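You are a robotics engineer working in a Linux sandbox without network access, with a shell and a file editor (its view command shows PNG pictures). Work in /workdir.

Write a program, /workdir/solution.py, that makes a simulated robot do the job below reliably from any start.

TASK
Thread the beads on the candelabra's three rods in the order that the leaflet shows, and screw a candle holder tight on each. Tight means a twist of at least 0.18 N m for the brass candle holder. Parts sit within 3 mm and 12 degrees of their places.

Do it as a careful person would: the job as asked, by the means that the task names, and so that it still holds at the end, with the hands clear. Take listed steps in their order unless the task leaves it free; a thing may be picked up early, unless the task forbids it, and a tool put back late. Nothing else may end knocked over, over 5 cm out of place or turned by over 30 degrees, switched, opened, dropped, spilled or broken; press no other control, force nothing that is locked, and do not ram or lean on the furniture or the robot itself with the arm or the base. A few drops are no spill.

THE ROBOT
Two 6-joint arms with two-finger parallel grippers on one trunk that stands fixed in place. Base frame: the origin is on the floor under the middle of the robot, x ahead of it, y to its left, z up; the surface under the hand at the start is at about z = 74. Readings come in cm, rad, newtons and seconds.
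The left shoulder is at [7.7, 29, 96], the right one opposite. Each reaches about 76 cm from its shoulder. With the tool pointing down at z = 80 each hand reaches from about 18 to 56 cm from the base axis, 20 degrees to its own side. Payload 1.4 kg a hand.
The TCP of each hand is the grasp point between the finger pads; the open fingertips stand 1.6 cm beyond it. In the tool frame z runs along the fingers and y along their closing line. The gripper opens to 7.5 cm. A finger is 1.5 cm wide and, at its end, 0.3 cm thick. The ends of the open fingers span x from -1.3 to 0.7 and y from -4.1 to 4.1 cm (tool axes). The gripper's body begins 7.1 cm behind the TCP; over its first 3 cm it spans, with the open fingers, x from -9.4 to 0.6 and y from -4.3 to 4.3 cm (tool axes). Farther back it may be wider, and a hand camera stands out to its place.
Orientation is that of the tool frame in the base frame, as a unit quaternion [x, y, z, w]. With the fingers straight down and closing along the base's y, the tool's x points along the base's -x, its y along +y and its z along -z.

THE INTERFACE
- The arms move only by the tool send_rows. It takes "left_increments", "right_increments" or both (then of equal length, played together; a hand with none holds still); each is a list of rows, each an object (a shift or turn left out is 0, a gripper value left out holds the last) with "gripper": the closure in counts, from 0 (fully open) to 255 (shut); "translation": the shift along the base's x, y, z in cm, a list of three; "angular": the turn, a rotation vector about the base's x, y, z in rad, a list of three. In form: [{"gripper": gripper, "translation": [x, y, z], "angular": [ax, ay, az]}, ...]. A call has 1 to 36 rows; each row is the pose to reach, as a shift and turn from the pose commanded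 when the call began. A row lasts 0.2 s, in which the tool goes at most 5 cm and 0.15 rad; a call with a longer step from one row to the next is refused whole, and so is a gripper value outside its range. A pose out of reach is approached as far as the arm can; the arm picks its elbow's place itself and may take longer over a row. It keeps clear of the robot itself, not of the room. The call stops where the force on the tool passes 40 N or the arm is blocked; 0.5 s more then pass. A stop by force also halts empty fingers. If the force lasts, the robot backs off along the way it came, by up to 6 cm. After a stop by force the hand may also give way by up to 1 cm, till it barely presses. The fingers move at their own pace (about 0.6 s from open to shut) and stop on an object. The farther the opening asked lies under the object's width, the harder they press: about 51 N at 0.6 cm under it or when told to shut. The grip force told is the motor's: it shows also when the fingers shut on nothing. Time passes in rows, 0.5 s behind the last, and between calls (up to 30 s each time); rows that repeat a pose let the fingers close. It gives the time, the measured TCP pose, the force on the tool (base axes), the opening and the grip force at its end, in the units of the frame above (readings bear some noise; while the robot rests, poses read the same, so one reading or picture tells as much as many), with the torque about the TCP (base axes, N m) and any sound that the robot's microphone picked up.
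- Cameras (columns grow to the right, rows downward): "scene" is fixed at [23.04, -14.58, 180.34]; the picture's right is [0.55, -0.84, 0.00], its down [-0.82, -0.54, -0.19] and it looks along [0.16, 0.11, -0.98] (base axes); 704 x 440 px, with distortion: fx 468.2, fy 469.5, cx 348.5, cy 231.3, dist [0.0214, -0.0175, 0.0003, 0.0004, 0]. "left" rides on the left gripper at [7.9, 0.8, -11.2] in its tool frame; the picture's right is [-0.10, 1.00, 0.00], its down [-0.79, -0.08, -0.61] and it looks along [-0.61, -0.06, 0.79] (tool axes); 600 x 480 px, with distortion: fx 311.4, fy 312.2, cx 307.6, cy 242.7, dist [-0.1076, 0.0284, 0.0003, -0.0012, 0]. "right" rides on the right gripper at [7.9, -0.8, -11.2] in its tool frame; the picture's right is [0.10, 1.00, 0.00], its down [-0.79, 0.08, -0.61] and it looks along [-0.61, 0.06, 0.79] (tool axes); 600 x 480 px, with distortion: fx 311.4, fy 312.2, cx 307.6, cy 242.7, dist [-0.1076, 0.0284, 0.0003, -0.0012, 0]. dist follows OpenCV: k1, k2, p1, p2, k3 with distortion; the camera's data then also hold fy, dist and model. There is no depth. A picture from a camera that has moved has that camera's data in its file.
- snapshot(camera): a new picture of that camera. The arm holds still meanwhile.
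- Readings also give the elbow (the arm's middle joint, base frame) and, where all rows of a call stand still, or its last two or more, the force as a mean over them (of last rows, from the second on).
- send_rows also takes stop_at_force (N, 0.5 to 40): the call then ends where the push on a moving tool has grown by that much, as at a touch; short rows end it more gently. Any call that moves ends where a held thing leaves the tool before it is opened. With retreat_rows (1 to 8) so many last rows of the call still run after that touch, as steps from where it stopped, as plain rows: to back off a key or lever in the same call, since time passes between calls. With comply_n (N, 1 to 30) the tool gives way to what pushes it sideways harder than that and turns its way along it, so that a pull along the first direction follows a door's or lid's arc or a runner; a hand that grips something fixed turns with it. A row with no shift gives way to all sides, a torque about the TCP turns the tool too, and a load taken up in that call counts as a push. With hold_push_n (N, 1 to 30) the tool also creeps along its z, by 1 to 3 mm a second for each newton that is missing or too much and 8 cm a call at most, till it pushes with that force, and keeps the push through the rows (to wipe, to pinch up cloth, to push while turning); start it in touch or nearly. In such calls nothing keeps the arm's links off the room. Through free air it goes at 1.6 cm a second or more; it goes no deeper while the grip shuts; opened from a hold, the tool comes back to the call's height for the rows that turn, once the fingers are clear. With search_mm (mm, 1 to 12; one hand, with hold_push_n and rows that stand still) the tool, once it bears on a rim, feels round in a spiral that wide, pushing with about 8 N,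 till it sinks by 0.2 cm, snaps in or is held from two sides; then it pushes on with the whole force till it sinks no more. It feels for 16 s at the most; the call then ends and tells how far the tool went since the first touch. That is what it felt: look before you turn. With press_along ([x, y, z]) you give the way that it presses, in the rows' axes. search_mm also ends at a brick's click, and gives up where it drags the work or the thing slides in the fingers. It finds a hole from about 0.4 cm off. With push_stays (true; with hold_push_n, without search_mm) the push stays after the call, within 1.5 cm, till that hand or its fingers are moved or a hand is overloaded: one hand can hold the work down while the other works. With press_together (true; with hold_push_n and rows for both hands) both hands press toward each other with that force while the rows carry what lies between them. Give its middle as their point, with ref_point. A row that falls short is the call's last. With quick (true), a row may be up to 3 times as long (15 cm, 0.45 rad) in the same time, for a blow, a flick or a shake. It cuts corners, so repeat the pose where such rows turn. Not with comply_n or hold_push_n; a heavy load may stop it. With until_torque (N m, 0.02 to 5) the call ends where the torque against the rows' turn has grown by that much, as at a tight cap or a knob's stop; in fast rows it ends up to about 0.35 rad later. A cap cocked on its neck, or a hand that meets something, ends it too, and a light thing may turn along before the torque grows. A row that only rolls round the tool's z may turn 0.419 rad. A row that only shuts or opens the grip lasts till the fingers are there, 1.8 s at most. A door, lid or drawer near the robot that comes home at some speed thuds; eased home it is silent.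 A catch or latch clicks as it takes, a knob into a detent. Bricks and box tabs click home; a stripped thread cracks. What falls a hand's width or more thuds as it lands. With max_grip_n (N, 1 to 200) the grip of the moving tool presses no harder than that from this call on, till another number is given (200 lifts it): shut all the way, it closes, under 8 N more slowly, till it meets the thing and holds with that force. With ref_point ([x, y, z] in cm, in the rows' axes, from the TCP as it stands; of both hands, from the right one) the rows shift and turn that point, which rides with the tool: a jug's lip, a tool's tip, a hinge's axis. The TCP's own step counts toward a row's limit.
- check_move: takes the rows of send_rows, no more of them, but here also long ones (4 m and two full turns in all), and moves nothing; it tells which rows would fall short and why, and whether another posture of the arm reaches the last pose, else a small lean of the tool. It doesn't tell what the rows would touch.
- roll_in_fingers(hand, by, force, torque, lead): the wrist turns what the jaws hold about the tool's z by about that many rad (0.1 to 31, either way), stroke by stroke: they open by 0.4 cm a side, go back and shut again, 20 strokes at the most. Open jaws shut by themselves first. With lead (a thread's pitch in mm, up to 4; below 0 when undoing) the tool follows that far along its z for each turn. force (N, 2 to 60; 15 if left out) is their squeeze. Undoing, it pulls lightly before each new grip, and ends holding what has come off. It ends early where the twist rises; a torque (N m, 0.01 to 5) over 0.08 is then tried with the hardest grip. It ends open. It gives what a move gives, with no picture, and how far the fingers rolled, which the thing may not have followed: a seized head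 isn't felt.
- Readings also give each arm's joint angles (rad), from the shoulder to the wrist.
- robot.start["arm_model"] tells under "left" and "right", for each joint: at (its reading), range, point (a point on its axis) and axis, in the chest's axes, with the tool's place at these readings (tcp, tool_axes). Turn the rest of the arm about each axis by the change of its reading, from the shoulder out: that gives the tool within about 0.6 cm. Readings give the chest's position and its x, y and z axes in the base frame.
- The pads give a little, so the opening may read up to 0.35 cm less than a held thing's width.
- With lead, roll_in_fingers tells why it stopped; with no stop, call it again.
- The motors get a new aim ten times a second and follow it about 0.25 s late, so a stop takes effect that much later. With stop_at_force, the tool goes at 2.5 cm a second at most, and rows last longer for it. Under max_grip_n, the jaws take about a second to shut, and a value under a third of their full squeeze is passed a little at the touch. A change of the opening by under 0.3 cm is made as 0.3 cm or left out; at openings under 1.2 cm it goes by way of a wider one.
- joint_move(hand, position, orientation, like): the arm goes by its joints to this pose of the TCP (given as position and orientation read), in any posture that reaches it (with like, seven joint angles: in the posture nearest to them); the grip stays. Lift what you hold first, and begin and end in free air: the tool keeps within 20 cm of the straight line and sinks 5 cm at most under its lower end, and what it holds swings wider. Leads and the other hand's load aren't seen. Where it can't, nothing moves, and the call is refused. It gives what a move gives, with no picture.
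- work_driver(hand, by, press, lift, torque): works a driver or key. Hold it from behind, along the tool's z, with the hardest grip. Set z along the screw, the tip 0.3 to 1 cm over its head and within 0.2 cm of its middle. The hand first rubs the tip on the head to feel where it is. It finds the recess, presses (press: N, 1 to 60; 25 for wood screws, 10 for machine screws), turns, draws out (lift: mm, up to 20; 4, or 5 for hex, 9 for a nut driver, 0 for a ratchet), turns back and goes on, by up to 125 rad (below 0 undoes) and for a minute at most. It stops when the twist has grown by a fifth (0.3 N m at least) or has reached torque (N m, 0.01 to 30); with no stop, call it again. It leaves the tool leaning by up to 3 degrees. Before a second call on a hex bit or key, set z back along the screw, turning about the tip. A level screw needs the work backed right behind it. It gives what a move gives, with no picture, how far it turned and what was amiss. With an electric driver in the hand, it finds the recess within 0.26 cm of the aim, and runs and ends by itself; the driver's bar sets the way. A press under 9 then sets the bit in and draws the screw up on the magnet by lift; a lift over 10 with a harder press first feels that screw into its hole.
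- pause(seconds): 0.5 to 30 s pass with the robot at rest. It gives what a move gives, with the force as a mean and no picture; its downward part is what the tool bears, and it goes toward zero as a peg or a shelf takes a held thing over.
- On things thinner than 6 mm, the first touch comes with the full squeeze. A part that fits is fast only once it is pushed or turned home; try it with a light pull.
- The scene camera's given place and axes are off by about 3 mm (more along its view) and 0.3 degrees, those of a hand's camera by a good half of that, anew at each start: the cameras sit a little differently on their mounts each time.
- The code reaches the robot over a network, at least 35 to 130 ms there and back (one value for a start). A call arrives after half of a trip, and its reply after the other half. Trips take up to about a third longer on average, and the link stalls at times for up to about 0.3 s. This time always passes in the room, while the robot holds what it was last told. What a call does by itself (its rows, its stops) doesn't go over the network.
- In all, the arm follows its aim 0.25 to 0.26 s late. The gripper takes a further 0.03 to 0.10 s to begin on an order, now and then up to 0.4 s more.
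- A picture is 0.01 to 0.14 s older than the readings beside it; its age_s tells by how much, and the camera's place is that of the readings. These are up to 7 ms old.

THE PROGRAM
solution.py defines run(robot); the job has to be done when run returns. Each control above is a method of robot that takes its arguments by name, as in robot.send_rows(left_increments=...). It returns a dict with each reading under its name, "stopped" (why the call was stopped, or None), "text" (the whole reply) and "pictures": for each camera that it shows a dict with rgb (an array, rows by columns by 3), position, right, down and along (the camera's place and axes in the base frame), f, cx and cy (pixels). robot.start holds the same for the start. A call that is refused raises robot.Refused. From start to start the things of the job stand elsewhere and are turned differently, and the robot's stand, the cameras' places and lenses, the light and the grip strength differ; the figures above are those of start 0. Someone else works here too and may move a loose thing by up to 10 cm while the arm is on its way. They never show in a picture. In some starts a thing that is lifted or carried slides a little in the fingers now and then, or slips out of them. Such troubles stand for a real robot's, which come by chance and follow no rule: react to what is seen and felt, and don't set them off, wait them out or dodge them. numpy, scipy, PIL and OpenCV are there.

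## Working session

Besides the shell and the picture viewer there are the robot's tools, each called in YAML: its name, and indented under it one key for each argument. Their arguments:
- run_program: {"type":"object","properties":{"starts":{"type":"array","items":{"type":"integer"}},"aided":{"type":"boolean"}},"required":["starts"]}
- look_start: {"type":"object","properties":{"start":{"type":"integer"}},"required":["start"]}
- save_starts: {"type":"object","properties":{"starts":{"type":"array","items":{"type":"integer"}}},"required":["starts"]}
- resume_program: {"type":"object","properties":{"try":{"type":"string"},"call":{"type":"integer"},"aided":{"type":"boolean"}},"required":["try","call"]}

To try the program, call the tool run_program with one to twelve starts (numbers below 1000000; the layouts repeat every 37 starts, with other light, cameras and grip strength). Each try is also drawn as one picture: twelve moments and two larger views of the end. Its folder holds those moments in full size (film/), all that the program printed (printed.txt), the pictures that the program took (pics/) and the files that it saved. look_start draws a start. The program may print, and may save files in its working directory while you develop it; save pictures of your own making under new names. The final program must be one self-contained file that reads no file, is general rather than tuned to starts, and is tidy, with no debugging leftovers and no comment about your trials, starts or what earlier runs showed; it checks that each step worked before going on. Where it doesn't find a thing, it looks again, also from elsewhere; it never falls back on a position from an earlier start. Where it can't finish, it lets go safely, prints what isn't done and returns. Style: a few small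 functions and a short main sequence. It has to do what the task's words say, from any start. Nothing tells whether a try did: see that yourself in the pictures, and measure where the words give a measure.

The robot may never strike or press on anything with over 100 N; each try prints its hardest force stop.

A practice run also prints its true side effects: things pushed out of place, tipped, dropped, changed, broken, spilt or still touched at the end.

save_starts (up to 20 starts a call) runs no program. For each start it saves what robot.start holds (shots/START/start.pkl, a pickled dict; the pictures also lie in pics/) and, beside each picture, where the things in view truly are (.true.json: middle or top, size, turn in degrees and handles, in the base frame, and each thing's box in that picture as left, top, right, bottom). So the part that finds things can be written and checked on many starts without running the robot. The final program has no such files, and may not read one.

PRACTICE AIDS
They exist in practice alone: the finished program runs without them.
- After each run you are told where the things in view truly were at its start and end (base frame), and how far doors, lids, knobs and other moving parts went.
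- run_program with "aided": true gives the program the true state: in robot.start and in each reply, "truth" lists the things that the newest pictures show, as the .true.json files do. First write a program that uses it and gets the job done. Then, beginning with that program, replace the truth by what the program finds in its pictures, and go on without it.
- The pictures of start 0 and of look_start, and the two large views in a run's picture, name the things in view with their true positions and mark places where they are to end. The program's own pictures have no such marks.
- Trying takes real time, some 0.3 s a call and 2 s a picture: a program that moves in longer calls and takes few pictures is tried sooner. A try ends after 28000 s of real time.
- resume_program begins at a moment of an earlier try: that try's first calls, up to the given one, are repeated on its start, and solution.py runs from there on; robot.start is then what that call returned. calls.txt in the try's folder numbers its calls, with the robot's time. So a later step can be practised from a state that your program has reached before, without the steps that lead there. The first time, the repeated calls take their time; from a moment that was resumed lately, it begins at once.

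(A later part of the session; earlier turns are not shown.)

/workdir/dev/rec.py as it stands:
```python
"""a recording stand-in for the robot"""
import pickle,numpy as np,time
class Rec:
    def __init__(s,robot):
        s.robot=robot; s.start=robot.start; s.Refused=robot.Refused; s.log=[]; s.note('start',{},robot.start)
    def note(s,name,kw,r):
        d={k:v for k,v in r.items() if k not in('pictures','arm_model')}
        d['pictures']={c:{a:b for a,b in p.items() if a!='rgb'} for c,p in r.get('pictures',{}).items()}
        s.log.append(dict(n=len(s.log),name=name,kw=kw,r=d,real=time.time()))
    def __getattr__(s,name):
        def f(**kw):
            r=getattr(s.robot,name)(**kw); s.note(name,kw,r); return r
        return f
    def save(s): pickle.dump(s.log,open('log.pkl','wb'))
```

```bash
cd /workdir; cat dev/src/g_plan.py dev/src/h_job.py dev/src/z_main.py
```

```text
# ---------------------------------------------------------------- choosing how to take and place a part

HEADINGS = np.arange(-180, 180, 7.5) * DEG
LEANS = np.arange(-32.5, 53, 5) * DEG
GRID = tool(*np.meshgrid(HEADINGS, LEANS))
CUP, STEM = 1.0, -1.5  # where along its axis a candle holder is gripped
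PAST_FINGERS = slice(64, None)
PAD = np.array([(x, 0, z) for x in (-0.35, -0.05, 0.2, 0.4) for z in (0.4, 0.65, 0.9, 1.1, 1.25, 1.4)])
PAD_COSTS = 4 * (PAD[:, 0] + 0.05) ** 2 + (PAD[:, 2] - 0.4) ** 3  # of holding a part at these places between the fingers


def strain(q, gap):
    """What a posture costs: more the nearer it is to obstacles and to the joints' ends."""
    room = joint_room(q)
    cost = 0.08 / np.maximum(room, 0.01) + 1 / np.clip(gap, 0.01, 4) + 0.1 * (q[..., 4:] ** 2).sum(-1)
    cost += 0.15 / np.maximum(q[..., 2], 0.2) ** 2
    return np.where((room > 0.02) & (gap > 0.25), cost, np.inf)


def cheapest(costs):
    return np.unravel_index(np.argmin(costs), np.shape(costs))


def way_out(R):
    return unit(UP - R[..., 2])


def upward(kind, axis):
    """A part's axis in the tool's axes; of a bead, the end that points back toward the wrist."""
    return axis if kind is HOLDER else axis * np.where(axis[..., 2:] > 0, -1, 1)


def lean_for(axis):
    """The tool's lean at which an axis in the tool's axes stands upright."""
    return np.arctan2(-axis[..., 0], -axis[..., 2])


def tilt_cost(kind, leans):
    """What it costs to set a part down at each of the LEANS, if it stands upright at these leans."""
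    tilt = kind.tilt(about(1, np.asarray(leans)[..., None] - LEANS)[..., 2])
    return np.where(tilt < 8 * DEG, 4 * tilt, 4 + 4 * tilt)


def stroke_costs(costs):
    """From the costs of the HEADINGS, those of turning through 2 to 6 of them to either side."""
    return np.array([maximum_filter1d(costs, 2 * half + 1, mode="wrap") + 8 / half for half in range(2, 7)])


class Planner(Workplace):
    def bad_luck(self, p, R):
        """A cost for tool poses like those at which something has failed."""
        return sum((norm(p - at) < 5) * (0.7 + 3 * (norm(norm(R - axes)) < 0.45)) for at, axes in self.failures)

    def grips(self, arm, part, R, handle, but=None):
        """The TCP's places for gripping a part with tool axes R, and their costs."""
        balls = hand_balls(arm.hand, part.kind.width + 1.6)
        dish = [(*(part.p + part.R @ (1.6 * spoke - 0.75 * UP)), 0.4) for spoke in COMPASS if handle]
        ground, things = self.ground(arm, dish), self.things(arm, part if but is None else but)
        places = part.p + handle * part.axis - apply(R[..., None, :, :], PAD)
        room = joint_room(arm.linkage.joints(places, R[..., None, :, :]))
        ends = np.vstack([fingers[fingers[:, 2] > 0.8] for fingers in (balls, hand_balls(arm.hand, part.kind.width))])
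        gaps = np.zeros(room.shape)
        corners = (places[..., None, :] + (ends[:, :3] @ inverse(R))[..., None, :, :])[room > 0.02]
        gaps[room > 0.02] = (ground.distance(corners) - ends[:, 3]).min(-1)
        holds = np.where(gaps > 0, PAD_COSTS + np.interp(gaps, [0, 0.22, 0.6], [2.2, 0.4, 0]) + 0.02 / abs(room), np.inf)
        p = np.take_along_axis(places, holds.argmin(-1)[..., None, None], -2)[..., 0, :]
        q = arm.linkage.joints(p + np.multiply.outer([0, 2, 5], way_out(R)), R)
        gap = np.minimum(things.gap(q, balls), ground.gap(q, balls[balls[:, 2] < 0]))
        return p, strain(q, gap).max(0) + holds.min(-1) + self.bad_luck(p, R)

    def rod_costs(self, arm, kind, rod, R, middle):
        """The TCP's places for holding a part's foot on a rod's tip, and what threading it so costs."""
        balls, things = hand_balls(arm.hand, kind.width + 1.2), self.things(arm, rod)
        p = self.stand.tip(rod) - kind.bottom * UP - apply(R, middle)
        depth = 0.4 if kind is HOLDER else min(self.stand.TIPS[rod, 2] - self.stand.filled(rod), 5.0)
        q = arm.linkage.joints(np.add.outer([1.0, -min(depth, 1.8), -depth], p[..., 2])[..., None] * UP + p * [1, 1, 0], R)
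        above, entered, lowered = strain(q, things.gap(q, balls))
        cost = np.maximum(above, entered) + 0.3 * np.minimum(lowered, 5) + 1.5 * (np.arcsin(-R[..., 2, 0]) - 20 * DEG) ** 2
        return p, cost + self.bad_luck(p, R)

    def onward_costs(self, kind, rod):
        """For each arm, what it costs to thread a part that was taken upright at each of the LEANS."""
        middle = [0, 0, 0.7] - (kind is HOLDER) * CUP * GRID[..., 2, :]
        costs = {arm: self.rod_costs(arm, kind, rod, GRID, middle)[1] for arm in self.arms}
        return {arm: (stroke_costs(cost).min(0) if kind is HOLDER else cost).min(1) for arm, cost in costs.items()}

    def free_spots(self, count=12):
        spots = self.board.middle + MAT * UP + self.random.uniform(-1, 1, (300, 3)) * [11, 31, 0] @ self.board.axes.T
        room = np.minimum(self.things(self.arms[0]).distance(spots + UP), self.stand.outside(spots))
        return spots[np.argsort(room < 4.5, kind="stable")[:count]]

    def relay_costs(self, kind, onward):
        """Free spots, and for each arm what it costs to set a part down on them and take it on from there."""
        spots, costs = self.free_spots(), {arm: [] for arm in self.arms}
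        for spot in spots:
            part = Part(kind, spot - kind.bottom * UP, UP)
            grips = {arm: self.grips(arm, part, GRID, CUP * (kind is HOLDER))[1] for arm in self.arms}
            after = min((grips[arm] + onward[arm][:, None]).min() for arm in self.arms)
            for arm in self.arms:
                costs[arm].append(grips[arm] + min(after, 30))
        return spots, {arm: np.array(cost) for arm, cost in costs.items()}

    def choices(self, parts, onward, relays=None):
        """The cheapest grip for each part, arm and handle: (cost, arm, part, tool axes, handle).

        Parts beside the candelabra are favoured, since its growing stacks will get in their way.
        """
        for part, arm in itertools.product(parts, self.arms):
            for handle in (CUP, STEM)[:2 - part.upright] if part.kind is HOLDER else (0,):
                costs = self.grips(arm, part, GRID, handle)[1]
                if relays:
                    axis = part.axis @ GRID
                    across = abs(axis[..., 1])
                    setting = relays[1][arm].min((0, 2)) + tilt_cost(part.kind, lean_for(axis))
                    costs = costs + setting.min(-1) + 12 * np.minimum(across, 0.8) + 2
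                else:
                    costs = costs + onward[arm][:, None]
                yield costs.min() - 3 * (self.stand.outside(part.p) < 4), arm, part, GRID[cheapest(costs)], handle

    def choose(self, kind, rod):
        """The best grip on a part of a kind for a rod, and the relays if it must be set down on the way."""
        parts, onward, relays = [part for part in self.parts if part.kind is kind], self.onward_costs(kind, rod), None
        best = min(self.choices([part for part in parts if part.upright], onward), key=itemgetter(0), default=[np.inf])
        if best[0] > 12:
            relays = self.relay_costs(kind, onward)
            other = min(self.choices(parts, onward, relays), key=itemgetter(0), default=[np.inf])
            best, relays = (other, relays) if other[0] < best[0] else (best, None)
        if best[0] == np.inf:
            raise Trouble(f"found no {kind.name} that can be taken")
        return best, relays


# ---------------------------------------------------------------- taking, threading and screwing

NUDGES = [0, 0.28, -0.28, 0.55, -0.55]  # along the line of sight, where the camera judges a place worst
PITCH = 0.1


def level_axes(held):
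    """For each of the HEADINGS, the tool's axes with which a held part stands upright."""
    axis = upward(held.kind, held.axis)
    R = tool(0, lean_for(axis))
    return about(2, HEADINGS) @ axes_along(R @ axis).T @ R


def best_stroke(costs):
    """Cost, index of the first heading and angle of the best clockwise stroke, from the costs of the HEADINGS."""
    costs = stroke_costs(costs)
    size, *others, middle = cheapest(costs)
    return costs.min(), (*others, (middle + size + 2) % len(HEADINGS)), 2 * (size + 2) * (HEADINGS[1] - HEADINGS[0])


def arc(begin, end, step):
    return np.linspace(begin, end, int(abs(end - begin) / step) + 2)[1:]


class Job(Planner):
    def reach_for(self, arm, part, R, handle, but=None):
        """Bring the open fingers round a part, steering by pictures. Gives the TCP's place."""
        p = self.grips(arm, part, R, handle, but)[0]
        self.attempt, offset = (p, R), p - part.p
        self.travel(arm, arm.joints(p + 5 * way_out(R), R), part.kind.width + 1.6)
        part.cov = np.zeros((6, 6))
        for distance in (1.8, 0):
            part.doubt(np.array([0.25, 0.25, 0.02]), 0.01 if part.upright else 0.06)
            if not part.fit(arm.view(), 0.4):
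                raise Trouble(f"a {part.kind.name} is not where it was seen")
            arm.slide(part.p + offset + distance * way_out(R), R)
        arm.settle(part.p + offset, R)
        return part.p + offset

    def pick(self, arm, part, R, handle):
        self.suspect = part
        self.reach_for(arm, part, R, handle)
        p, axes = arm.pose
        arm.grip(0)
        if arm.opening < 0.8 or (part.upright or handle == CUP) and abs(arm.opening + 0.15 - part.kind.width) > 0.3:
            raise Trouble(f"the fingers missed a {part.kind.name}")
        self.parts.remove(part)
        arm.held, self.suspect = part.moved(-p @ axes, axes.T), None
        arm.slide(p + 5 * way_out(R), R)
        self.check_hold(arm, arm.view())

    def check_hold(self, arm, view):
        """See how the held part sits now, as it may slide in the fingers."""
        if arm.opening < 0.8:
            raise Trouble(f"a {arm.held.kind.name} has slipped out of the fingers")
        arm.held.doubt(0.15, 0.01)
        arm.held.centre_in_fingers()
        arm.held.fit(view.in_hand(), 0.45, 16)

    def put_down(self, arm, relays):
        """Set the held part down on a free spot, as nearly upright as the arm can."""
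        held, (spots, costs) = arm.held, relays
        lean = lean_for(held.axis)
        spot, row, column = cheapest(costs[arm] + tilt_cost(held.kind, lean)[:, None])
        R = GRID[row, column]
        if held.kind.tilt(R @ held.axis) < 12 * DEG:
            R = level_axes(held)[column]
        balls = arm.balls(arm.opening + 1.2)[:-1]
        height = max(held.kind.reach(-R[2] @ held.axis) - R[2] @ held.p, (balls[:, 3] - balls[:, :3] @ R[2]).max())
        p = spots[spot] - R @ held.p * [1, 1, 0] + height * UP
        self.attempt = p, R
        self.travel(arm, arm.joints(p + 4 * way_out(R), R))
        self.check_hold(arm, arm.view())
        arm.slide(p + 0.6 * UP, R)
        arm.feel_down(p, R, -0.1)
        self.suspect = arm.held.moved(*arm.pose)
        self.parts.append(self.suspect)
        self.release(arm)
        arm.slide(p + 5 * way_out(R), R)
        self.inspect(self.suspect)

    def release(self, arm):
        arm.held = None
        arm.grip(arm.opening + 1.3)

    def look_at_stand(self, arm):
        """Refit the candelabra, and the part that is held, to a new picture."""
        view, hiding = arm.view(), []
        if arm.held:
            self.check_hold(arm, view)
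            hiding = arm.held.moved(*arm.pose).outlines(view)
        self.stand.doubt(0.12, 0.003)
        if not self.stand.fit(view, 0.55, 14, hiding):
            self.lost = True
            raise Trouble("the candelabra is not where it was seen")
        return view

    def look_from_near(self, arm, target, q, skip=0):
        postures = self.viewpoints(arm, [target])
        if len(postures):
            self.travel(arm, postures[np.argsort(norm(postures - q))[min(skip, len(postures) - 1)]])
        return self.look_at_stand(arm)

    def on_tip(self, arm, rod, R):
        return self.stand.tip(rod) - arm.held.kind.bottom * UP - R @ arm.held.p

    def enter(self, arm, rod, R, enough, depth):
        """Set the held part over a rod's tip and let it sink on, trying nearby places if it does not."""
        self.attempt = self.on_tip(arm, rod, R), R
        self.stand.rest()
        self.look_from_near(arm, self.stand.tip(rod) - 5.5 * UP, arm.linkage.joints(*self.attempt))
        self.travel(arm, arm.joints(self.on_tip(arm, rod, R) + 1.5 * UP, R))
        for nudge in NUDGES:
            for _ in range(2):
                self.look_at_stand(arm)
                p = self.on_tip(arm, rod, R) - nudge * unit(R[:, 0] * [1, 1, 0])
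                arm.settle(p + 0.5 * UP, R)
            if arm.feel_down(p, R, depth) > enough:
                self.look_at_stand(arm)
                if norm((arm.pose[0] - self.on_tip(arm, rod, arm.pose[1]))[:2]) < 0.5:
                    return
            arm.go([arm.joints(np.r_[arm.pose[0][:2], p[2] + 1], R)], 1)
        raise Trouble(f"a {arm.held.kind.name} would not go on its rod")

    def thread(self, arm, rod, R):
        """Thread the held bead, take it down the rod as far as the hand can follow, and let it go."""
        self.enter(arm, rod, R, 0.7, 1.0)
        top, p = self.on_tip(arm, rod, R)[2], arm.pose[0]
        way = p - np.arange(0, p[2] - top + self.stand.TIPS[rod, 2] - self.stand.filled(rod) - 0.25, 0.1)[:, None] * UP
        q, balls = arm.linkage.joints(way, R), hand_balls(arm.hand, arm.opening + 1.3)
        free = (self.things(arm, rod).gap(q, balls) > 0.7) & (self.things(arm).gap(q, balls[PAST_FINGERS]) > 0.7)
        arm.slide(np.vstack([p, way[np.cumprod(free) > 0]])[-1], R, 0.5)
        self.release(arm)
        arm.slide(np.r_[p[:2], top + 1], R, 1.0)
        self.back_off(arm)

    def start_holder(self, arm, rod, R, stroke):
        """Set the held candle holder on a rod's thread and give it a first turn."""
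        self.enter(arm, rod, R, 0.18, 0.45)
        p, R = arm.pose
        arm.swing(p + R @ arm.held.p, p, R, arc(0, -stroke, 0.08), 3)
        arm.go([arm.q])
        self.release(arm)
        arm.slide(arm.pose[0] + 4 * way_out(arm.pose[1]), arm.pose[1])

    def is_on(self, arm, kind, rod):
        """Look whether a part has come to lie on top of a rod's stack, and if so note it."""
        self.stand.add(rod, kind)
        for skip in (0, 40, 120):
            view = self.look_from_near(arm, self.stand.topmost(rod).p, arm.q, skip)
            if self.stand.topmost(rod).fit(view, 0.5, 5, self.stand.others(view, rod)):
                return True
        self.stand.keep(rod, -1)
        return False

    def advance(self, kind, rod):
        """Take a part, unless one is held, and put it on the rod or on a spot on the way."""
        arm, relays = next((arm for arm in self.arms if arm.held), None), None
        if not arm:
            (_, arm, part, R, handle), relays = self.choose(kind, rod)
            if not part.upright and part not in self.inspected:
                return self.inspect(part)
            self.pick(arm, part, R, handle)
        R = level_axes(arm.held)
        costs = self.rod_costs(arm, kind, rod, R, arm.held.p)[1]
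        cost, heading, stroke = best_stroke(costs) if kind is HOLDER else (costs.min(), costs.argmin(), 0)
        if relays or cost > 12:
            return self.put_down(arm, relays or self.relay_costs(kind, self.onward_costs(kind, rod)))
        if kind is HOLDER:
            self.start_holder(arm, rod, R[heading], stroke)
        else:
            self.thread(arm, rod, R[heading])
        if not self.is_on(arm, kind, rod):
            raise Trouble(f"the {kind.name} is not seen on its rod")

    def tighten(self, rod):
        """Screw a candle holder down stroke by stroke, and tighten it while the hand presses the candelabra down."""
        holder = self.stand.topmost(rod)
        liking = 3 * (LEANS[:, None] - 25 * DEG) ** 2
        (cost, start, stroke), arm = min(((best_stroke(self.grips(arm, holder, GRID, CUP, rod)[1] + liking), arm)
                                          for arm in self.arms), key=lambda found: found[0][0])
        if cost == np.inf:
            raise Trouble("no arm can turn the candle holder")
        R = GRID[start]
        p, snug = self.reach_for(arm, holder, R, CUP, rod), False
        for _ in range(int(45 / stroke)):
            arm.grip(0)
            if abs(arm.opening + 0.15 - HOLDER.width) > 0.3:
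                raise Trouble("the fingers missed the candle holder")
            if snug:
                arm.swing(holder.p, p, R, [0, 0], 6)
                tight = arm.swing(holder.p, p, R, arc(0, -0.5, 0.03), 6, until_torque=0.25)
            else:
                tight = arm.swing(holder.p, p, R, arc(0, -stroke, 0.08), until_torque=0.12)
            turned = wrap(bearing(arm.pose[1][:, 1]) - bearing(R[:, 1]))
            if snug and not tight:
                arm.swing(holder.p, p, R, [turned])
            arm.grip(3.8)
            if snug and tight:
                return arm.slide(arm.pose[0] + 4 * way_out(arm.pose[1]), arm.pose[1])
            p, snug = p + turned / (2 * np.pi) * PITCH * UP, tight
            arm.swing(holder.p, p, R, arc(turned, 0, 0.14))
            arm.settle(p, R, 0.15, 2)
        raise Trouble("a candle holder does not get tight")

    def back_off(self, arm):
        """Go straight up until the hand is clear of the things, or as high as the arm reaches."""
        if arm.opening < 0.8 or arm.squeeze > 5 and not arm.held:
            self.release(arm)
        p, R = arm.pose
        q = arm.linkage.joints(p + np.arange(0, 15, 0.5)[:, None] * UP, R)
        gaps = np.minimum(self.obstacles(arm).gap(q, arm.balls()), 2.0)
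        if gaps.argmax():
            arm.go(q[1:gaps.argmax() + 1])

    def recover(self, kind, rod):
        """After a trouble: get clear, and find out anew where things are."""
        self.failures, self.attempt = self.failures + [self.attempt] * bool(self.attempt), None
        for arm in self.arms:
            self.back_off(arm)
        if self.lost:
            self.survey()
        if self.suspect:
            self.inspect(self.suspect)
        nearer = min(self.arms, key=lambda arm: norm(arm.linkage.shoulder - self.stand.tip(rod)))
        if self.missing(kind) > 0 and not self.is_on(nearer, kind, rod):
            self.survey()

    def put_on(self, kind, rod):
        """Put a part on a rod, and screw it tight if it is a candle holder, recovering from troubles on the way."""
        stack, trouble, self.failures = self.stand.stacks[rod], None, []
        before = len(stack)
        for _ in range(16):
            try:
                if trouble:
                    self.stand.keep(rod, before)
                    self.recover(kind, rod)
                    trouble = None
                if len(stack) == before:
                    self.advance(kind, rod)
                if len(stack) > before:
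                    return kind is HOLDER and self.tighten(rod)
            except Trouble as error:
                trouble = error
        raise trouble or Trouble(f"could not bring a {kind.name} to its rod")

    def take_stock(self):
        """Survey the table, and again if something has not been found."""
        for tries_left in (2, 1, 0):
            try:
                self.survey()
                if tries_left < 2 or not any(self.missing(kind) > 0 for kind in KINDS):
                    return
            except Trouble:
                if not tries_left:
                    raise

    def clear_away(self):
        """Set down what is still held, and take both hands away from the work."""
        for arm in self.arms:
            with contextlib.suppress(Trouble):
                self.back_off(arm)
                if arm.held:
                    self.put_down(arm, self.relay_costs(arm.held.kind, self.onward_costs(arm.held.kind, MIDDLE)))
        for arm in 2 * self.arms:
            with contextlib.suppress(Trouble):
                self.back_off(arm)
                self.park(arm)


def run(robot):
    job, to_do = Job(robot), list(STEPS)
    try:
        job.take_stock()
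        while to_do:
            job.put_on(*to_do[0])
            to_do.pop(0)
    except Trouble as trouble:
        print(f"Stopped because {trouble}. Not done:")
        for kind, rod in to_do:
            print(f"  {kind.name} on the {('left', 'middle', 'right')[rod]} rod")
    finally:
        job.clear_away()
```

```bash
cd /workdir; cat solution.py; cat dev/wrap.py; cat dev/t4.py; ls runs/021_start7; ls -la runs/021_start7/* | head -30; df -h . | tail -1
```

```text
import sys; sys.path.insert(0,'/workdir/dev')
import wrap
def run(robot): wrap.go(robot)
"""development wrapper: logs what sol.py does"""
import sys,time,pickle,traceback,os,shutil,importlib.util
sys.path.insert(0,'/workdir/dev')
from rec import Rec
import numpy as np
np.set_printoptions(precision=2,suppress=True,linewidth=200)
def instrument(sol,rec):
    S=dict(depth=0,fits=[],job=None,t0=time.time())
    out=open('trace.txt','w')
    def say(*a):
        print('%4d %s'%(len(rec.log),' '*S['depth']),*a,flush=True,file=out)
        if a[0] in('!! TROUBLE','HEARD') and str(a[1])!=S.get('last'): print(len(rec.log),str(a[1])[:100]); S['last']=str(a[1])
    def short(x):
        if isinstance(x,sol.Arm): return x.hand[0]
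        if isinstance(x,sol.Part): return '%s@%s/%d'%(x.kind.name[:4],x.p,x.kind.tilt(x.axis)/sol.DEG)
        if isinstance(x,sol.Kind): return x.name[:4]
        if isinstance(x,np.ndarray) and x.shape==(3,3): return 'h%d/l%d'%(np.arctan2(-x[0,1],x[1,1])/sol.DEG,np.arcsin(-x[2,0])/sol.DEG)
        if isinstance(x,float): return '%.2f'%x
        if isinstance(x,(int,np.integer,bool,np.ndarray)) or x is None: return str(x)
        return '.'
    def trace(cls,name,after=None,quiet=False):
        f=getattr(cls,name,None)
        if f is None: return
        def g(self,*a,**k):
            if isinstance(self,sol.Job): S['job']=self
            if not quiet: say(name,*map(short,a))
            S['depth']+=1
            try: r=f(self,*a,**k)
            except sol.Trouble as t:
                if not getattr(t,'said',0): say('!! TROUBLE',t); t.said=1
                raise
            finally: S['depth']-=1
            if after: after(self,r,*a,**k)
            return r
        setattr(cls,name,g)
    def stock(j,*a):
        say('stock',[sum(p.kind is k for p in j.parts) for k in sol.KINDS],'stand',j.stand.p,'%.1f'%(sol.bearing(j.stand.R[:,0])/sol.DEG),*[short(p) for p in j.parts if not p.upright])
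    def state(j,r,*a):
        if r: rec.save(); pickle.dump(S['fits'],open('fits.pkl','wb')); pickle.dump(snapshot(j),open('state_%04d.pkl'%len(rec.log),'wb')); say('done t=%.0f real=%.0f stand'%(max(a.reply['time_s'] for a in j.arms),time.time()-S['t0']),j.stand.p,'%.1f'%(sol.bearing(j.stand.R[:,0])/sol.DEG))
    def snapshot(j):
        return dict(E=[a.errors for a in j.arms],W=[a.wood for a in j.arms],aim=[a.aim for a in j.arms],board=j.board.__dict__,stand=(j.stand.p,j.stand.R,[[sol.KINDS.index(k) for k,_ in s] for s in j.stand.stacks]),parts=[(sol.KINDS.index(p.kind),p.p,p.axis) for p in j.parts])
    for n in ('pick','put_down','thread','start_holder','recover','back_off','wiggle','let_go'): trace(sol.Job,n,quiet=n=='back_off')
    trace(sol.Job,'advance',lambda j,r,k,rod:state(j,k is sol.HOLDER)); trace(sol.Job,'tighten'); trace(sol.Job,'put_on',lambda j,r,*a:state(j,True),True)
    trace(sol.Job,'survey',lambda j,r,*a:(stock(j),state(j,True))); trace(sol.Job,'inspect',stock)
    trace(sol.Job,'is_on',lambda j,r,*a:say('is_on',r),True)
    trace(sol.Arm,'feel_down',lambda a,r,p,R,d:say('feel_down %.2f of %.2f, off'%(r,d),(a.pose[0]-p)[:2],'F',a.reply[a.hand+'_ft_force']),True)
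    trace(sol.Arm,'grip',lambda a,r,o:o or say('grip %.2f'%a.opening),True)
    trace(sol.Arm,'swing',lambda a,r,*x,**k:k and say('swing',k['until_torque'],r,(a.reply['stopped'] or '')[:18],'turned %.2f'%sol.wrap(sol.bearing(a.pose[1][:,1])-sol.bearing(x[2][:,1])),'real %.0f'%(time.time()-S['t0']),a.reply[a.hand+'_wrist_torque'],a.reply[a.hand+'_ft_force']),True)
    send=sol.Arm.send
    def send2(self,*a,**k):
        try: return send(self,*a,**k)
        finally:
            if self.reply.get('heard'): say('HEARD',self.reply['heard'])
    sol.Arm.send=send2
    view=sol.Arm.view
    def view2(self):
        v=view(self); v.n=len(rec.log)-1; v.truth=rec.log[-1]['r'].get('truth'); return v
    sol.Arm.view=view2
    fit=sol.Body.fit
    draw=sol.Body.draw_to_edges
    def draw2(self,*a): r=draw(self,*a); S['raw'].append(r); return r
    sol.Body.draw_to_edges=draw2; S['raw']=[]
    def fit2(self,v,least,search=12,hiding=()):
        p0,R0=self.p.copy(),self.R.copy(); S['raw']=[]; r=fit(self,v,least,search,hiding)
        if 1:
            name=self.kind.name[:4] if isinstance(self,sol.Part) else 'stand'; hand=v.opening==20
            say('fit',name+('*' if hand else ''),'%.2f'%r,np.array(S['raw']) if len(S['raw'])>1 else '',self.p,'moved',self.p-p0,'turn %.1f'%(sol.norm(self.R[:,2]-R0[:,2])/sol.DEG))
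            f=self.rim(v,3,hiding)
            if f:
                o,c=sol.nearest_edges(*f[2:]); S['fits'].append(dict(n=v.n,name=name,hand=hand,r=r,p=self.p.copy(),R=self.R.copy(),u=np.float32(v.project(f[0])),good=c*(abs(o)<1)>.5,pose=v.arm.pose,arm=v.arm.hand))
        return r
    sol.Body.fit=fit2
    return S
def load():
    shutil.copy('/workdir/dev/sol.py','sol_used.txt')
    spec=importlib.util.spec_from_file_location('sol','/workdir/dev/sol.py'); sol=importlib.util.module_from_spec(spec); spec.loader.exec_module(sol); return sol
def restore(sol,job,f):
    d=pickle.load(open(f,'rb'))
    for a,e,w,aim in zip(job.arms,d['E'],d['W'],d['aim']): a.set_errors(e); a.wood=w; a.aim=aim
    job.board=sol.Board.__new__(sol.Board); job.board.__dict__=d['board']
    job.stand.p,job.stand.R,st=d['stand']
    for rod,s in enumerate(st):
        for k in s: job.stand.add(rod,sol.KINDS[k])
    job.parts=[sol.Part(sol.KINDS[k],p,a) for k,p,a in d['parts']]
def go(robot,main=None):
    sol=load(); rec=Rec(robot); S=instrument(sol,rec)
    try: main(sol,rec) if main else sol.run(rec)
    except Exception: print(traceback.format_exc()[-700:])
    finally: print('stacks',[len(x) for x in S['job'].stand.stacks],'real %.0f'%(time.time()-S['t0']),'cpu %.0f'%time.process_time()); rec.save(); pickle.dump(S['fits'],open('fits.pkl','wb'))
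from data import *
np.set_printoptions(precision=2,suppress=True,linewidth=200)
def model(a,x,Q,var,lim=.2):
    lk=a.nominal; tl=Linkage(lk.shoulder,[x[9],x[10],x[14]*('z' in var)]); d=lambda r:r+x[:6]+sag(r+x[:6])
    shift=x[6:9]-(tl.pose(d(PLAIN_POSTURE))[0]-lk.pose(PLAIN_POSTURE)[0])
    if 'T' not in var: lk=tl
    q=d(Q); p0,R0=lk.pose(q); p1,R1=tl.pose(q); p1=p1+shift
    if 'l' in var: ch=(lk.joints(p0+(p1-p0)*1e-3,R0+(R1-R0)*1e-3)-q)*1e3
    elif 'd' in var:
        P,RR=lk.pose(q[:,None]+1e-4*np.eye(6)); W=RR@inverse(R0)[:,None]; J=np.swapaxes(np.concatenate([(P-p0[:,None])/100,np.stack([W[...,2,1],W[...,0,2],W[...,1,0]],-1)],-1)/1e-4,1,2)
        e=np.c_[(p1-p0)/100,Rotation.from_matrix(R1@inverse(R0)).as_rotvec()]
        ch=apply(inverse(J),np.linalg.solve(J@inverse(J)+(.01+x[16])**2*np.eye(6),e[...,None])[...,0])
    else: ch=lk.joints(p1,R1)-q
    if 'j' in var: ch=np.clip(ch,-lim-x[15],lim+x[15])
    else: ch=ch*np.minimum(1,(lim+x[15])/abs(ch).max(1))[:,None]
    p,R=lk.pose(q+ch)
    place,turn=CAMERA_MOUNT[a.hand]
    return p+apply(R,place+x[11:14]),R@rotation(turn),shift
if __name__=='__main__':
  for run,h in (('020_start14','left'),('020_start14','right'),('020_start0','left'),('020_start0','right'),('020_start7','left'),('020_start1','left')):
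    D=pickle.load(open(f'rays_{run}.pkl','rb')); r=Dummy(); r.start=readlog(run)[0]['r']; a=Arm(r,h)
    d=[o for o in D if o['arm']==h]
    Q=np.array([o['q'] for o in d]); P=np.array([o['P'] for o in d]); C=unit([o['c'] for o in d]); g=Q[:,2]>.8
    U=np.c_[USUAL_ERRORS,[[0]*3,[.01,.05,.02]]]; print(run,h,g.sum(),(~g).sum())
    for var in ('l','lT','lTz','eT','eTz','dTz'):
        def res(x):
            p,R,s=model(a,x,Q,var); return (P-p-apply(R,C)*norm(P-p)[:,None])*np.minimum(1,22/norm(P-p))[:,None]
        o=least_squares(lambda x:np.r_[res(x).ravel()/.07,(x-U[0])/U[1]],U[0],x_scale=U[1],loss='soft_l1'); x=o.x; e=res(x)
        print('  %3s %4.0f'%(var,o.cost),np.sqrt((e[g]**2).mean(0)),np.sqrt((e[~g]**2).mean(0)),x[14:]*100,x[9:11]*100,x[6:9],x[:3]*100)
calls.txt
chk.pkl
film
film.png
pics
printed.txt
solution.py
-rw-r--r-- 1 agent agent  33283 Jan  1  1970 runs/021_start7/calls.txt
-rw-r--r-- 1 agent agent 257102 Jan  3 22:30 runs/021_start7/chk.pkl
-rw-r--r-- 1 agent agent 959665 Jan  1  1970 runs/021_start7/film.png
-rw-r--r-- 1 agent agent    633 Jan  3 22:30 runs/021_start7/printed.txt
-rw-r--r-- 1 agent agent   1117 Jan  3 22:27 runs/021_start7/solution.py

runs/021_start7/film:
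total 2828
drwxr-xr-x 2 agent agent   4096 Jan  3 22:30 .
drwxr-xr-x 4 agent agent   4096 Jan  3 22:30 ..
-rw-r--r-- 1 agent agent 250861 Jan  1  1970 00_0s.png
-rw-r--r-- 1 agent agent 236041 Jan  1  1970 01_5s.png
-rw-r--r-- 1 agent agent 236016 Jan  1  1970 02_15s.png
-rw-r--r-- 1 agent agent 235932 Jan  1  1970 03_20s.png
-rw-r--r-- 1 agent agent 236174 Jan  1  1970 04_25s.png
-rw-r--r-- 1 agent agent 235956 Jan  1  1970 05_30s.png
-rw-r--r-- 1 agent agent 236000 Jan  1  1970 06_40s.png
-rw-r--r-- 1 agent agent 235957 Jan  1  1970 07_45s.png
-rw-r--r-- 1 agent agent 235881 Jan  1  1970 08_50s.png
-rw-r--r-- 1 agent agent 235951 Jan  1  1970 09_55s.png
-rw-r--r-- 1 agent agent 235781 Jan  1  1970 10_65s.png
-rw-r--r-- 1 agent agent 254878 Jan  1  1970 11_65s.png

runs/021_start7/pics:
total 1172
drwxr-xr-x 2 agent agent   4096 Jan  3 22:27 .
drwxr-xr-x 4 agent agent   4096 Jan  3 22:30 ..
-rw-r--r-- 1 agent agent    276 Jan  1  1970 000_left.json
-rw-r--r-- 1 agent agent 416963 Jan  1  1970 000_left.png
-rw-r--r-- 1 agent agent    277 Jan  1  1970 000_right.json
/dev/vda        252G  2.2G   79G   3% /
```

```bash
cd /workdir/dev; cat ed.py tr.sh data.py t6.py t8.py t11.py; grep -c nominal *.py | grep -v ':0'
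```

```text
def sub(f,a,b):
    f='/workdir/dev/src/'+f.replace('.py','')+'.py'; s=open(f).read(); assert s.count(a)==1,(f,a,s.count(a)); open(f,'w').write(s.replace(a,b))
def between(f,a,b,new):
    f='/workdir/dev/src/'+f.replace('.py','')+'.py'; s=open(f).read(); assert s.count(a)==1,(f,a,s.count(a)); i=s.index(a); j=s.index(b,i) if b else len(s); open(f,'w').write(s[:i]+new+s[j:])
#!/bin/bash
awk -v a=$2 -v b=$3 '$1>=a && $1<=b' /workdir/runs/$1/trace.txt | cut -c1-${4:-170}
import pickle,glob,os,cv2,numpy as np,sys
sys.path.insert(0,'/workdir/dev')
import sol
from sol import *
np.set_printoptions(precision=3,suppress=True,linewidth=200)
def readlog(d): return pickle.load(open(f'/workdir/runs/{d}/log.pkl','rb'))
class Dummy: pass
def load(run):
    L=readlog(run); r=Dummy(); r.start=L[0]['r']; arms={h:Arm(r,h) for h in SIDE}; V=[]
    F={c:sorted(glob.glob(f'/workdir/runs/{run}/pics/*_{c}.png'),key=lambda f:int(os.path.basename(f).split('_')[0])) for c in('left','right','scene')}
    n={c:sum(c in e['r']['pictures'] for e in L) for c in F}
    last=None
    for e in L:
        if 'time_s' in e['r']: last=e['r']
        for c,p in e['r']['pictures'].items():
            if e['name']=='start' and len(F[c])<n[c]: continue
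            f=F[c].pop(0)
            if c=='scene' or e['name']=='start': continue
            v=View(arms[c],dict(p,rgb=cv2.imread(f)[...,::-1].copy())); v.truth=e['r'].get('truth'); v.file=f; v.n=e['n']; v.last=last; V.append(v)
    return arms,V,L
def sheet(ims,cols,name,scale=1):
    h,w=ims[0].shape[:2]
    ims=[cv2.resize(i,(w,h)) if i.shape[:2]!=(h,w) else i for i in ims]
    while len(ims)%cols: ims.append(np.zeros_like(ims[0]))
    m=np.vstack([np.hstack(ims[i:i+cols]) for i in range(0,len(ims),cols)])
    if scale!=1: m=cv2.resize(m,None,fx=scale,fy=scale,interpolation=cv2.INTER_CUBIC if scale>1 else cv2.INTER_AREA)
    cv2.imwrite('/workdir/pics/'+name+'.png',m[...,::-1])
def kind(n): return [k for k in ('teal','pearl','purple','pink','gold','base','holder',n) if k in n][0]
RUNS=sorted([os.path.basename(d) for d in glob.glob('/workdir/runs/01[56]_*')],key=lambda r:int(r.split('start')[1]))
def calibrated(run):
    arms,V,L=load(run); E,W,b,R,t,base=pickle.load(open('/workdir/dev/scene.pkl','rb'))[run]
    for a,e,w in zip(arms.values(),E,W): a.set_errors(e); a.wood=w
    for v in V: v.place()
    T=[]
    for v in V[::-1]:
        for u in v.truth:
            c=R.inv().apply(u['centre']-t)
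            if not any(u['name']==w['name'] and norm(c-w['c'])<1 for w in T): T.append(dict(u,c=c))
    return arms,V,b,base,T
def drawfit(v,body,size=None,scale=3,hiding=(),text=None,box=None):
    f=body.rim(v,3,hiding)
    if not f: return np.zeros((size or 100,size or 100,3),np.uint8)
    P,N=f[:2]; o,c=nearest_edges(*f[2:]); u=v.project(P)
    if box is None:
        m=(u.min(0)+u.max(0))/2; r=max(np.ptp(u,axis=0).max()/2+6,12); box=(m[0]-r,m[1]-r,2*r,2*r)
    if size: scale=size/box[2]
    M=np.array([[scale,0,-box[0]*scale],[0,scale,-box[1]*scale]]); im=np.uint8(cv2.warpAffine(v.rgb,M,(int(round(box[2]*scale)),int(round(box[3]*scale))),flags=cv2.INTER_CUBIC).clip(0,255))
    for a,oo,cc in zip(u,o,c):
        x=tuple((((a-box[:2])*scale)*16).round().astype(int).tolist()); cv2.circle(im,x,10,(0,255,0) if cc*(abs(oo)<1)>.5 else (255,0,0),-1,cv2.LINE_AA,4)
    if text: cv2.putText(im,text,(2,12),0,.42,(255,255,255),1)
    return im
def workplace(run):
    arms,V,b,base,T=calibrated(run); r=Dummy(); r.start=readlog(run)[0]['r']; w=Workplace(r); w.arms=list(arms.values())
    w.board=Board(V[:12]); w.stand.find(V,w.board); return w,V,T
"""redo the survey's calibration from a run's pictures and compare with measured camera poses"""
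from replay import *
np.set_printoptions(precision=2,suppress=True,linewidth=200)
def recal(run):
    job,L,fits,view=replay(run); end=int(sorted(glob.glob(f'/workdir/runs/{run}/state_*.pkl'))[0][-8:-4])
    for a in job.arms: a.set_errors(USUAL_ERRORS[0])
    V=[view(e['n']) for e in L[1:end] if e['name']=='snapshot']
    calibrate(job.arms,Sightings(V[:12]),(0.15, 0.1, 0.06, 0.03, 0.02)); board=Board(V[:12])
    for v in V: v.place()
    calibrate(job.arms,Sightings(V),(0.03, 0.02, 0.012),board)
    return job,L,fits,view,V
def judge(run,job):
    D=pickle.load(open(f'pnp_{run}.pkl','rb'))
    for a in job.arms:
        d=[o for o in D if o['arm']==a.hand and o['sd'][:3].max()<.2 and o['r']>.72]
        Q=np.array([o['q'] for o in d]); P=np.array([o['p'] for o in d]); RR=np.array([o['R'] for o in d]); look=unit([0,-.1,1])*15
        p,R=a.camera(a.corrected(Q)); e=P+RR@look-p-R@look; reach=norm((p+R@look-a.nominal.shoulder)[:,:2])
        print(run,a.hand,a.errors[6:9],a.errors[9:11]*100,a.errors[11:],'rot',Rotation.from_matrix(RR@inverse(R)).as_rotvec().mean(0)/DEG,'\n   ',*[e[(reach>lo)&(reach<=hi)].mean(0) for lo,hi in((0,30),(30,42),(42,54),(54,80))],e.std(0))
if __name__=='__main__':
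    for run in sys.argv[1:]: judge(run,recal(run)[0])
from t6 import *
S={}
for run in sys.argv[1:]:
    job,L,fits,view,V=recal(run); pickle.dump([a.errors for a in job.arms],open(f'cal_{run}.pkl','wb'))
    for f in fits:
        if f['hand'] or f['name']=='stand' or f['p'][2]>77.3: continue
        v=view(f['n']); k=KN[f['name']]; c=[t['centre'] for t in v.truth if norm(t['centre']-f['p'])<2]; p=np.r_[(c[0] if c else f['p'])[:2],f['p'][2]]
        b=Part(k,p,UP); b.doubt(.6,0); r=b.draw_to_edges(v,10,()); b.doubt(.6,0); r=b.draw_to_edges(v,4,())
        S.setdefault((k.name,p[2]-k.top>74.5,run[4:]),[]).append([norm(b.p-v.p)-norm(p-v.p),r,310*k.radius*(1/norm(b.p-v.p)-1/norm(p-v.p))])
for k,s in sorted(S.items()): s=np.array(s); print(k[0],int(k[1]),k[2],len(s),np.mean(s,0),s.std(0),'min share %.2f'%s[:,1].min())
print({t['name']:t['size'] for t in v.truth})
from t9 import *
from pnp import KK
def check(run,a,b,cache={}):
    if run not in cache: cache.clear(); cache[run]=rep(run)
    job,L,fits,view=cache[run]; V=[view(e['n']) for e in L[a:b] if e['name']=='snapshot']; T={}
    for v in V:
        for t in v.truth:
            if kind(t['name']) in KK and t['centre'][2]<77.4: T[tuple(t['centre'])]=t
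    try: P=job.loose_parts(Sightings(V))
    except Trouble: P=[]
    s=''
    for p in P:
        m=[c for c in T if norm(c-p.p)<2 and KK[kind(T[c]['name'])] is p.kind]; tl=p.kind.tilt(p.axis)/DEG
        if m:
            t=T.pop(m[0]); tt=min(t['tilt'],180-t['tilt'])
            if norm(m[0]-p.p)>.35 or abs(tl-tt)>10 or tt>10: s+=' %s%s err %.2f tilt %d/%d;'%(p.kind.name[:4],p.p[:2].round(),norm(m[0]-p.p),tl,tt)
        elif p.kind is not HOLDER: s+=' extra %s%s;'%(p.kind.name[:4],p.p[:2].round())
    print(run,a,[sum(p.kind is k for p in P) for k in KINDS],s,'MISSED',[(t['name'][6:11],c[:2]) for c,t in T.items() if sum(v.shows(np.array(c)) for v in V)>2])
if __name__=='__main__':
    for r in (0,1,7,14): check(f'020_start{r}',1,68)
    for a,b in ((381,389),(393,443),(445,453),(459,509),(521,529),(759,767),(769,777),(923,973),(979,1030)): check('020_start14',a,b)
pnp.py:1
sol.py:8
sol_020.py:8
t3.py:1
t4.py:1
t6.py:1
```

```bash
cd /workdir; grep -n "tighten" runs/020_start0/trace.txt; awk '/tighten/{c++} c==1' runs/020_start0/trace.txt | cut -c1-170 | head -75
```

```text
364: 663   tighten 0
422: 790   tighten 2
480: 912   tighten 1
 663   tighten 0
 665    fit cand 0.76 [0.76 0.76] [46.17  5.83 90.06] moved [-0.03 -0.05  0.  ] turn 0.3
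 667    fit cand 0.81  [46.23  6.04 90.04] moved [ 0.06  0.2  -0.02] turn 0.4
 670    grip 2.51
 671    swing 0.12 False  turned -1.56 real 1242 [-0.14, -0.08, 0.05] [-2.1, 0.4, -1.1]
 674    grip 2.49
 675    swing 0.12 False  turned -1.56 real 1294 [0.12, 0.18, 0.09] [-3.0, 0.7, 0.4]
 678    grip 2.49
 679    swing 0.12 False  turned -1.56 real 1348 [-0.11, 0.17, 0.03] [-3.3, 1.8, 0.1]
 683    grip 2.49
 684    swing 0.12 False  turned -1.56 real 1400 [-0.18, 0.18, 0.11] [0.4, -0.4, -1.0]
 689    grip 2.49
 690    swing 0.12 False  turned -1.56 real 1448 [-0.23, 0.08, 0.13] [-7.3, 2.7, 0.2]
 694    grip 2.51
 695    swing 0.12 False  turned -1.57 real 1513 [-0.13, -0.35, 0.16] [-10.5, 4.0, -0.4]
 698    grip 2.49
 699    swing 0.12 False  turned -1.56 real 1568 [-0.12, -0.35, 0.09] [-10.7, 3.2, -0.5]
 703    grip 2.51
 704    swing 0.12 False  turned -1.56 real 1635 [0.04, -0.06, 0.09] [-4.3, 0.9, 0.5]
 708    grip 2.49
 709    swing 0.12 False  turned -1.56 real 1699 [0.05, 0.24, 0.06] [-2.2, 0.6, -1.7]
 713    grip 2.49
 714    swing 0.12 False  turned -1.56 real 1755 [-0.17, -0.04, 0.1] [-7.5, 2.2, -2.9]
 718    grip 2.49
 719    swing 0.12 False  turned -1.56 real 1810 [-0.06, 0.07, 0.07] [-1.8, 1.1, -2.3]
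 723    grip 2.49
 724    swing 0.12 False  turned -1.57 real 1881 [-0.12, -0.01, 0.05] [-3.1, 1.6, -1.9]
 729    grip 2.51
 730    swing 0.12 False  turned -1.56 real 1947 [0.16, 0.12, 0.03] [-2.5, -0.3, -1.9]
 734    grip 2.51
 735    swing 0.12 False  turned -1.56 real 2008 [0.0, 0.08, 0.06] [-4.1, 1.3, -2.1]
 740    grip 2.51
 741    swing 0.12 False  turned -1.57 real 2073 [-0.16, -0.47, 0.16] [-8.3, 3.0, -3.3]
 745    grip 2.51
 746    swing 0.12 True stopped in row 3 ( turned -0.07 real 2091 [0.21, 0.05, -0.02] [-1.6, 1.3, -1.2]
 750    grip 2.49
 752    swing 0.25 True stopped in row 10  turned -0.21 real 2138 [0.21, 0.06, -0.06] [-3.8, 1.6, -0.2]
 754  done t=915 real=2142 stand [47.56 -1.82 77.12] 10.2
 754   advance cand 2
 754    pick r cand@[39.8  -3.77 77.1 ]/0 h22/l32 1.00
 757     fit cand 0.82  [39.82 -3.73 77.09] moved [ 0.03  0.04 -0.01] turn 0.3
 759     fit cand 0.64 [0.64 0.64] [39.8  -3.78 77.05] moved [-0.02 -0.05 -0.04] turn 1.3
 762     grip 2.49
 764     fit cand* 0.87  [0.55 0.03 1.83] moved [-0.02  0.03  0.11] turn 0.9
 764    start_holder r 2 h75/l34 1.57
 766     fit cand* 0.77 [0.77 0.77] [0.55 0.03 1.92] moved [0.01 0.03 0.09] turn 1.0
 766     fit stand 0.90  [47.68 -1.55 76.88] moved [ 0.11  0.27 -0.22] turn 0.2
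 768     fit cand* 0.88  [0.57 0.03 1.92] moved [0.02 0.03 0.  ] turn 1.3
 768     fit stand 0.93  [47.57 -1.36 77.03] moved [-0.11  0.19  0.15] turn 0.3
 773     fit cand* 0.86  [0.57 0.03 1.93] moved [-0.    0.03  0.01] turn 0.6
 773     fit stand 0.90  [47.56 -1.45 76.98] moved [-0.01 -0.1  -0.05] turn 0.1
 783     feel_down 0.48 of 0.45, off [0.06 0.01] F [-5.3, -1.2, -0.2]
 784     fit cand* 0.88  [0.56 0.03 2.02] moved [-0.01  0.03  0.1 ] turn 0.6
 784     fit stand 0.91  [47.58 -1.63 76.92] moved [ 0.02 -0.18 -0.05] turn 0.0
 790     fit stand 0.86  [47.49 -1.59 77.03] moved [-0.1   0.04  0.1 ] turn 0.3
 790     fit cand 0.87  [49.01 -9.28 89.94] moved [ 0.21 -0.06 -0.07] turn 2.1
 790    is_on True
 790   done t=953 real=2243 stand [47.49 -1.59 77.03] 10.2
```

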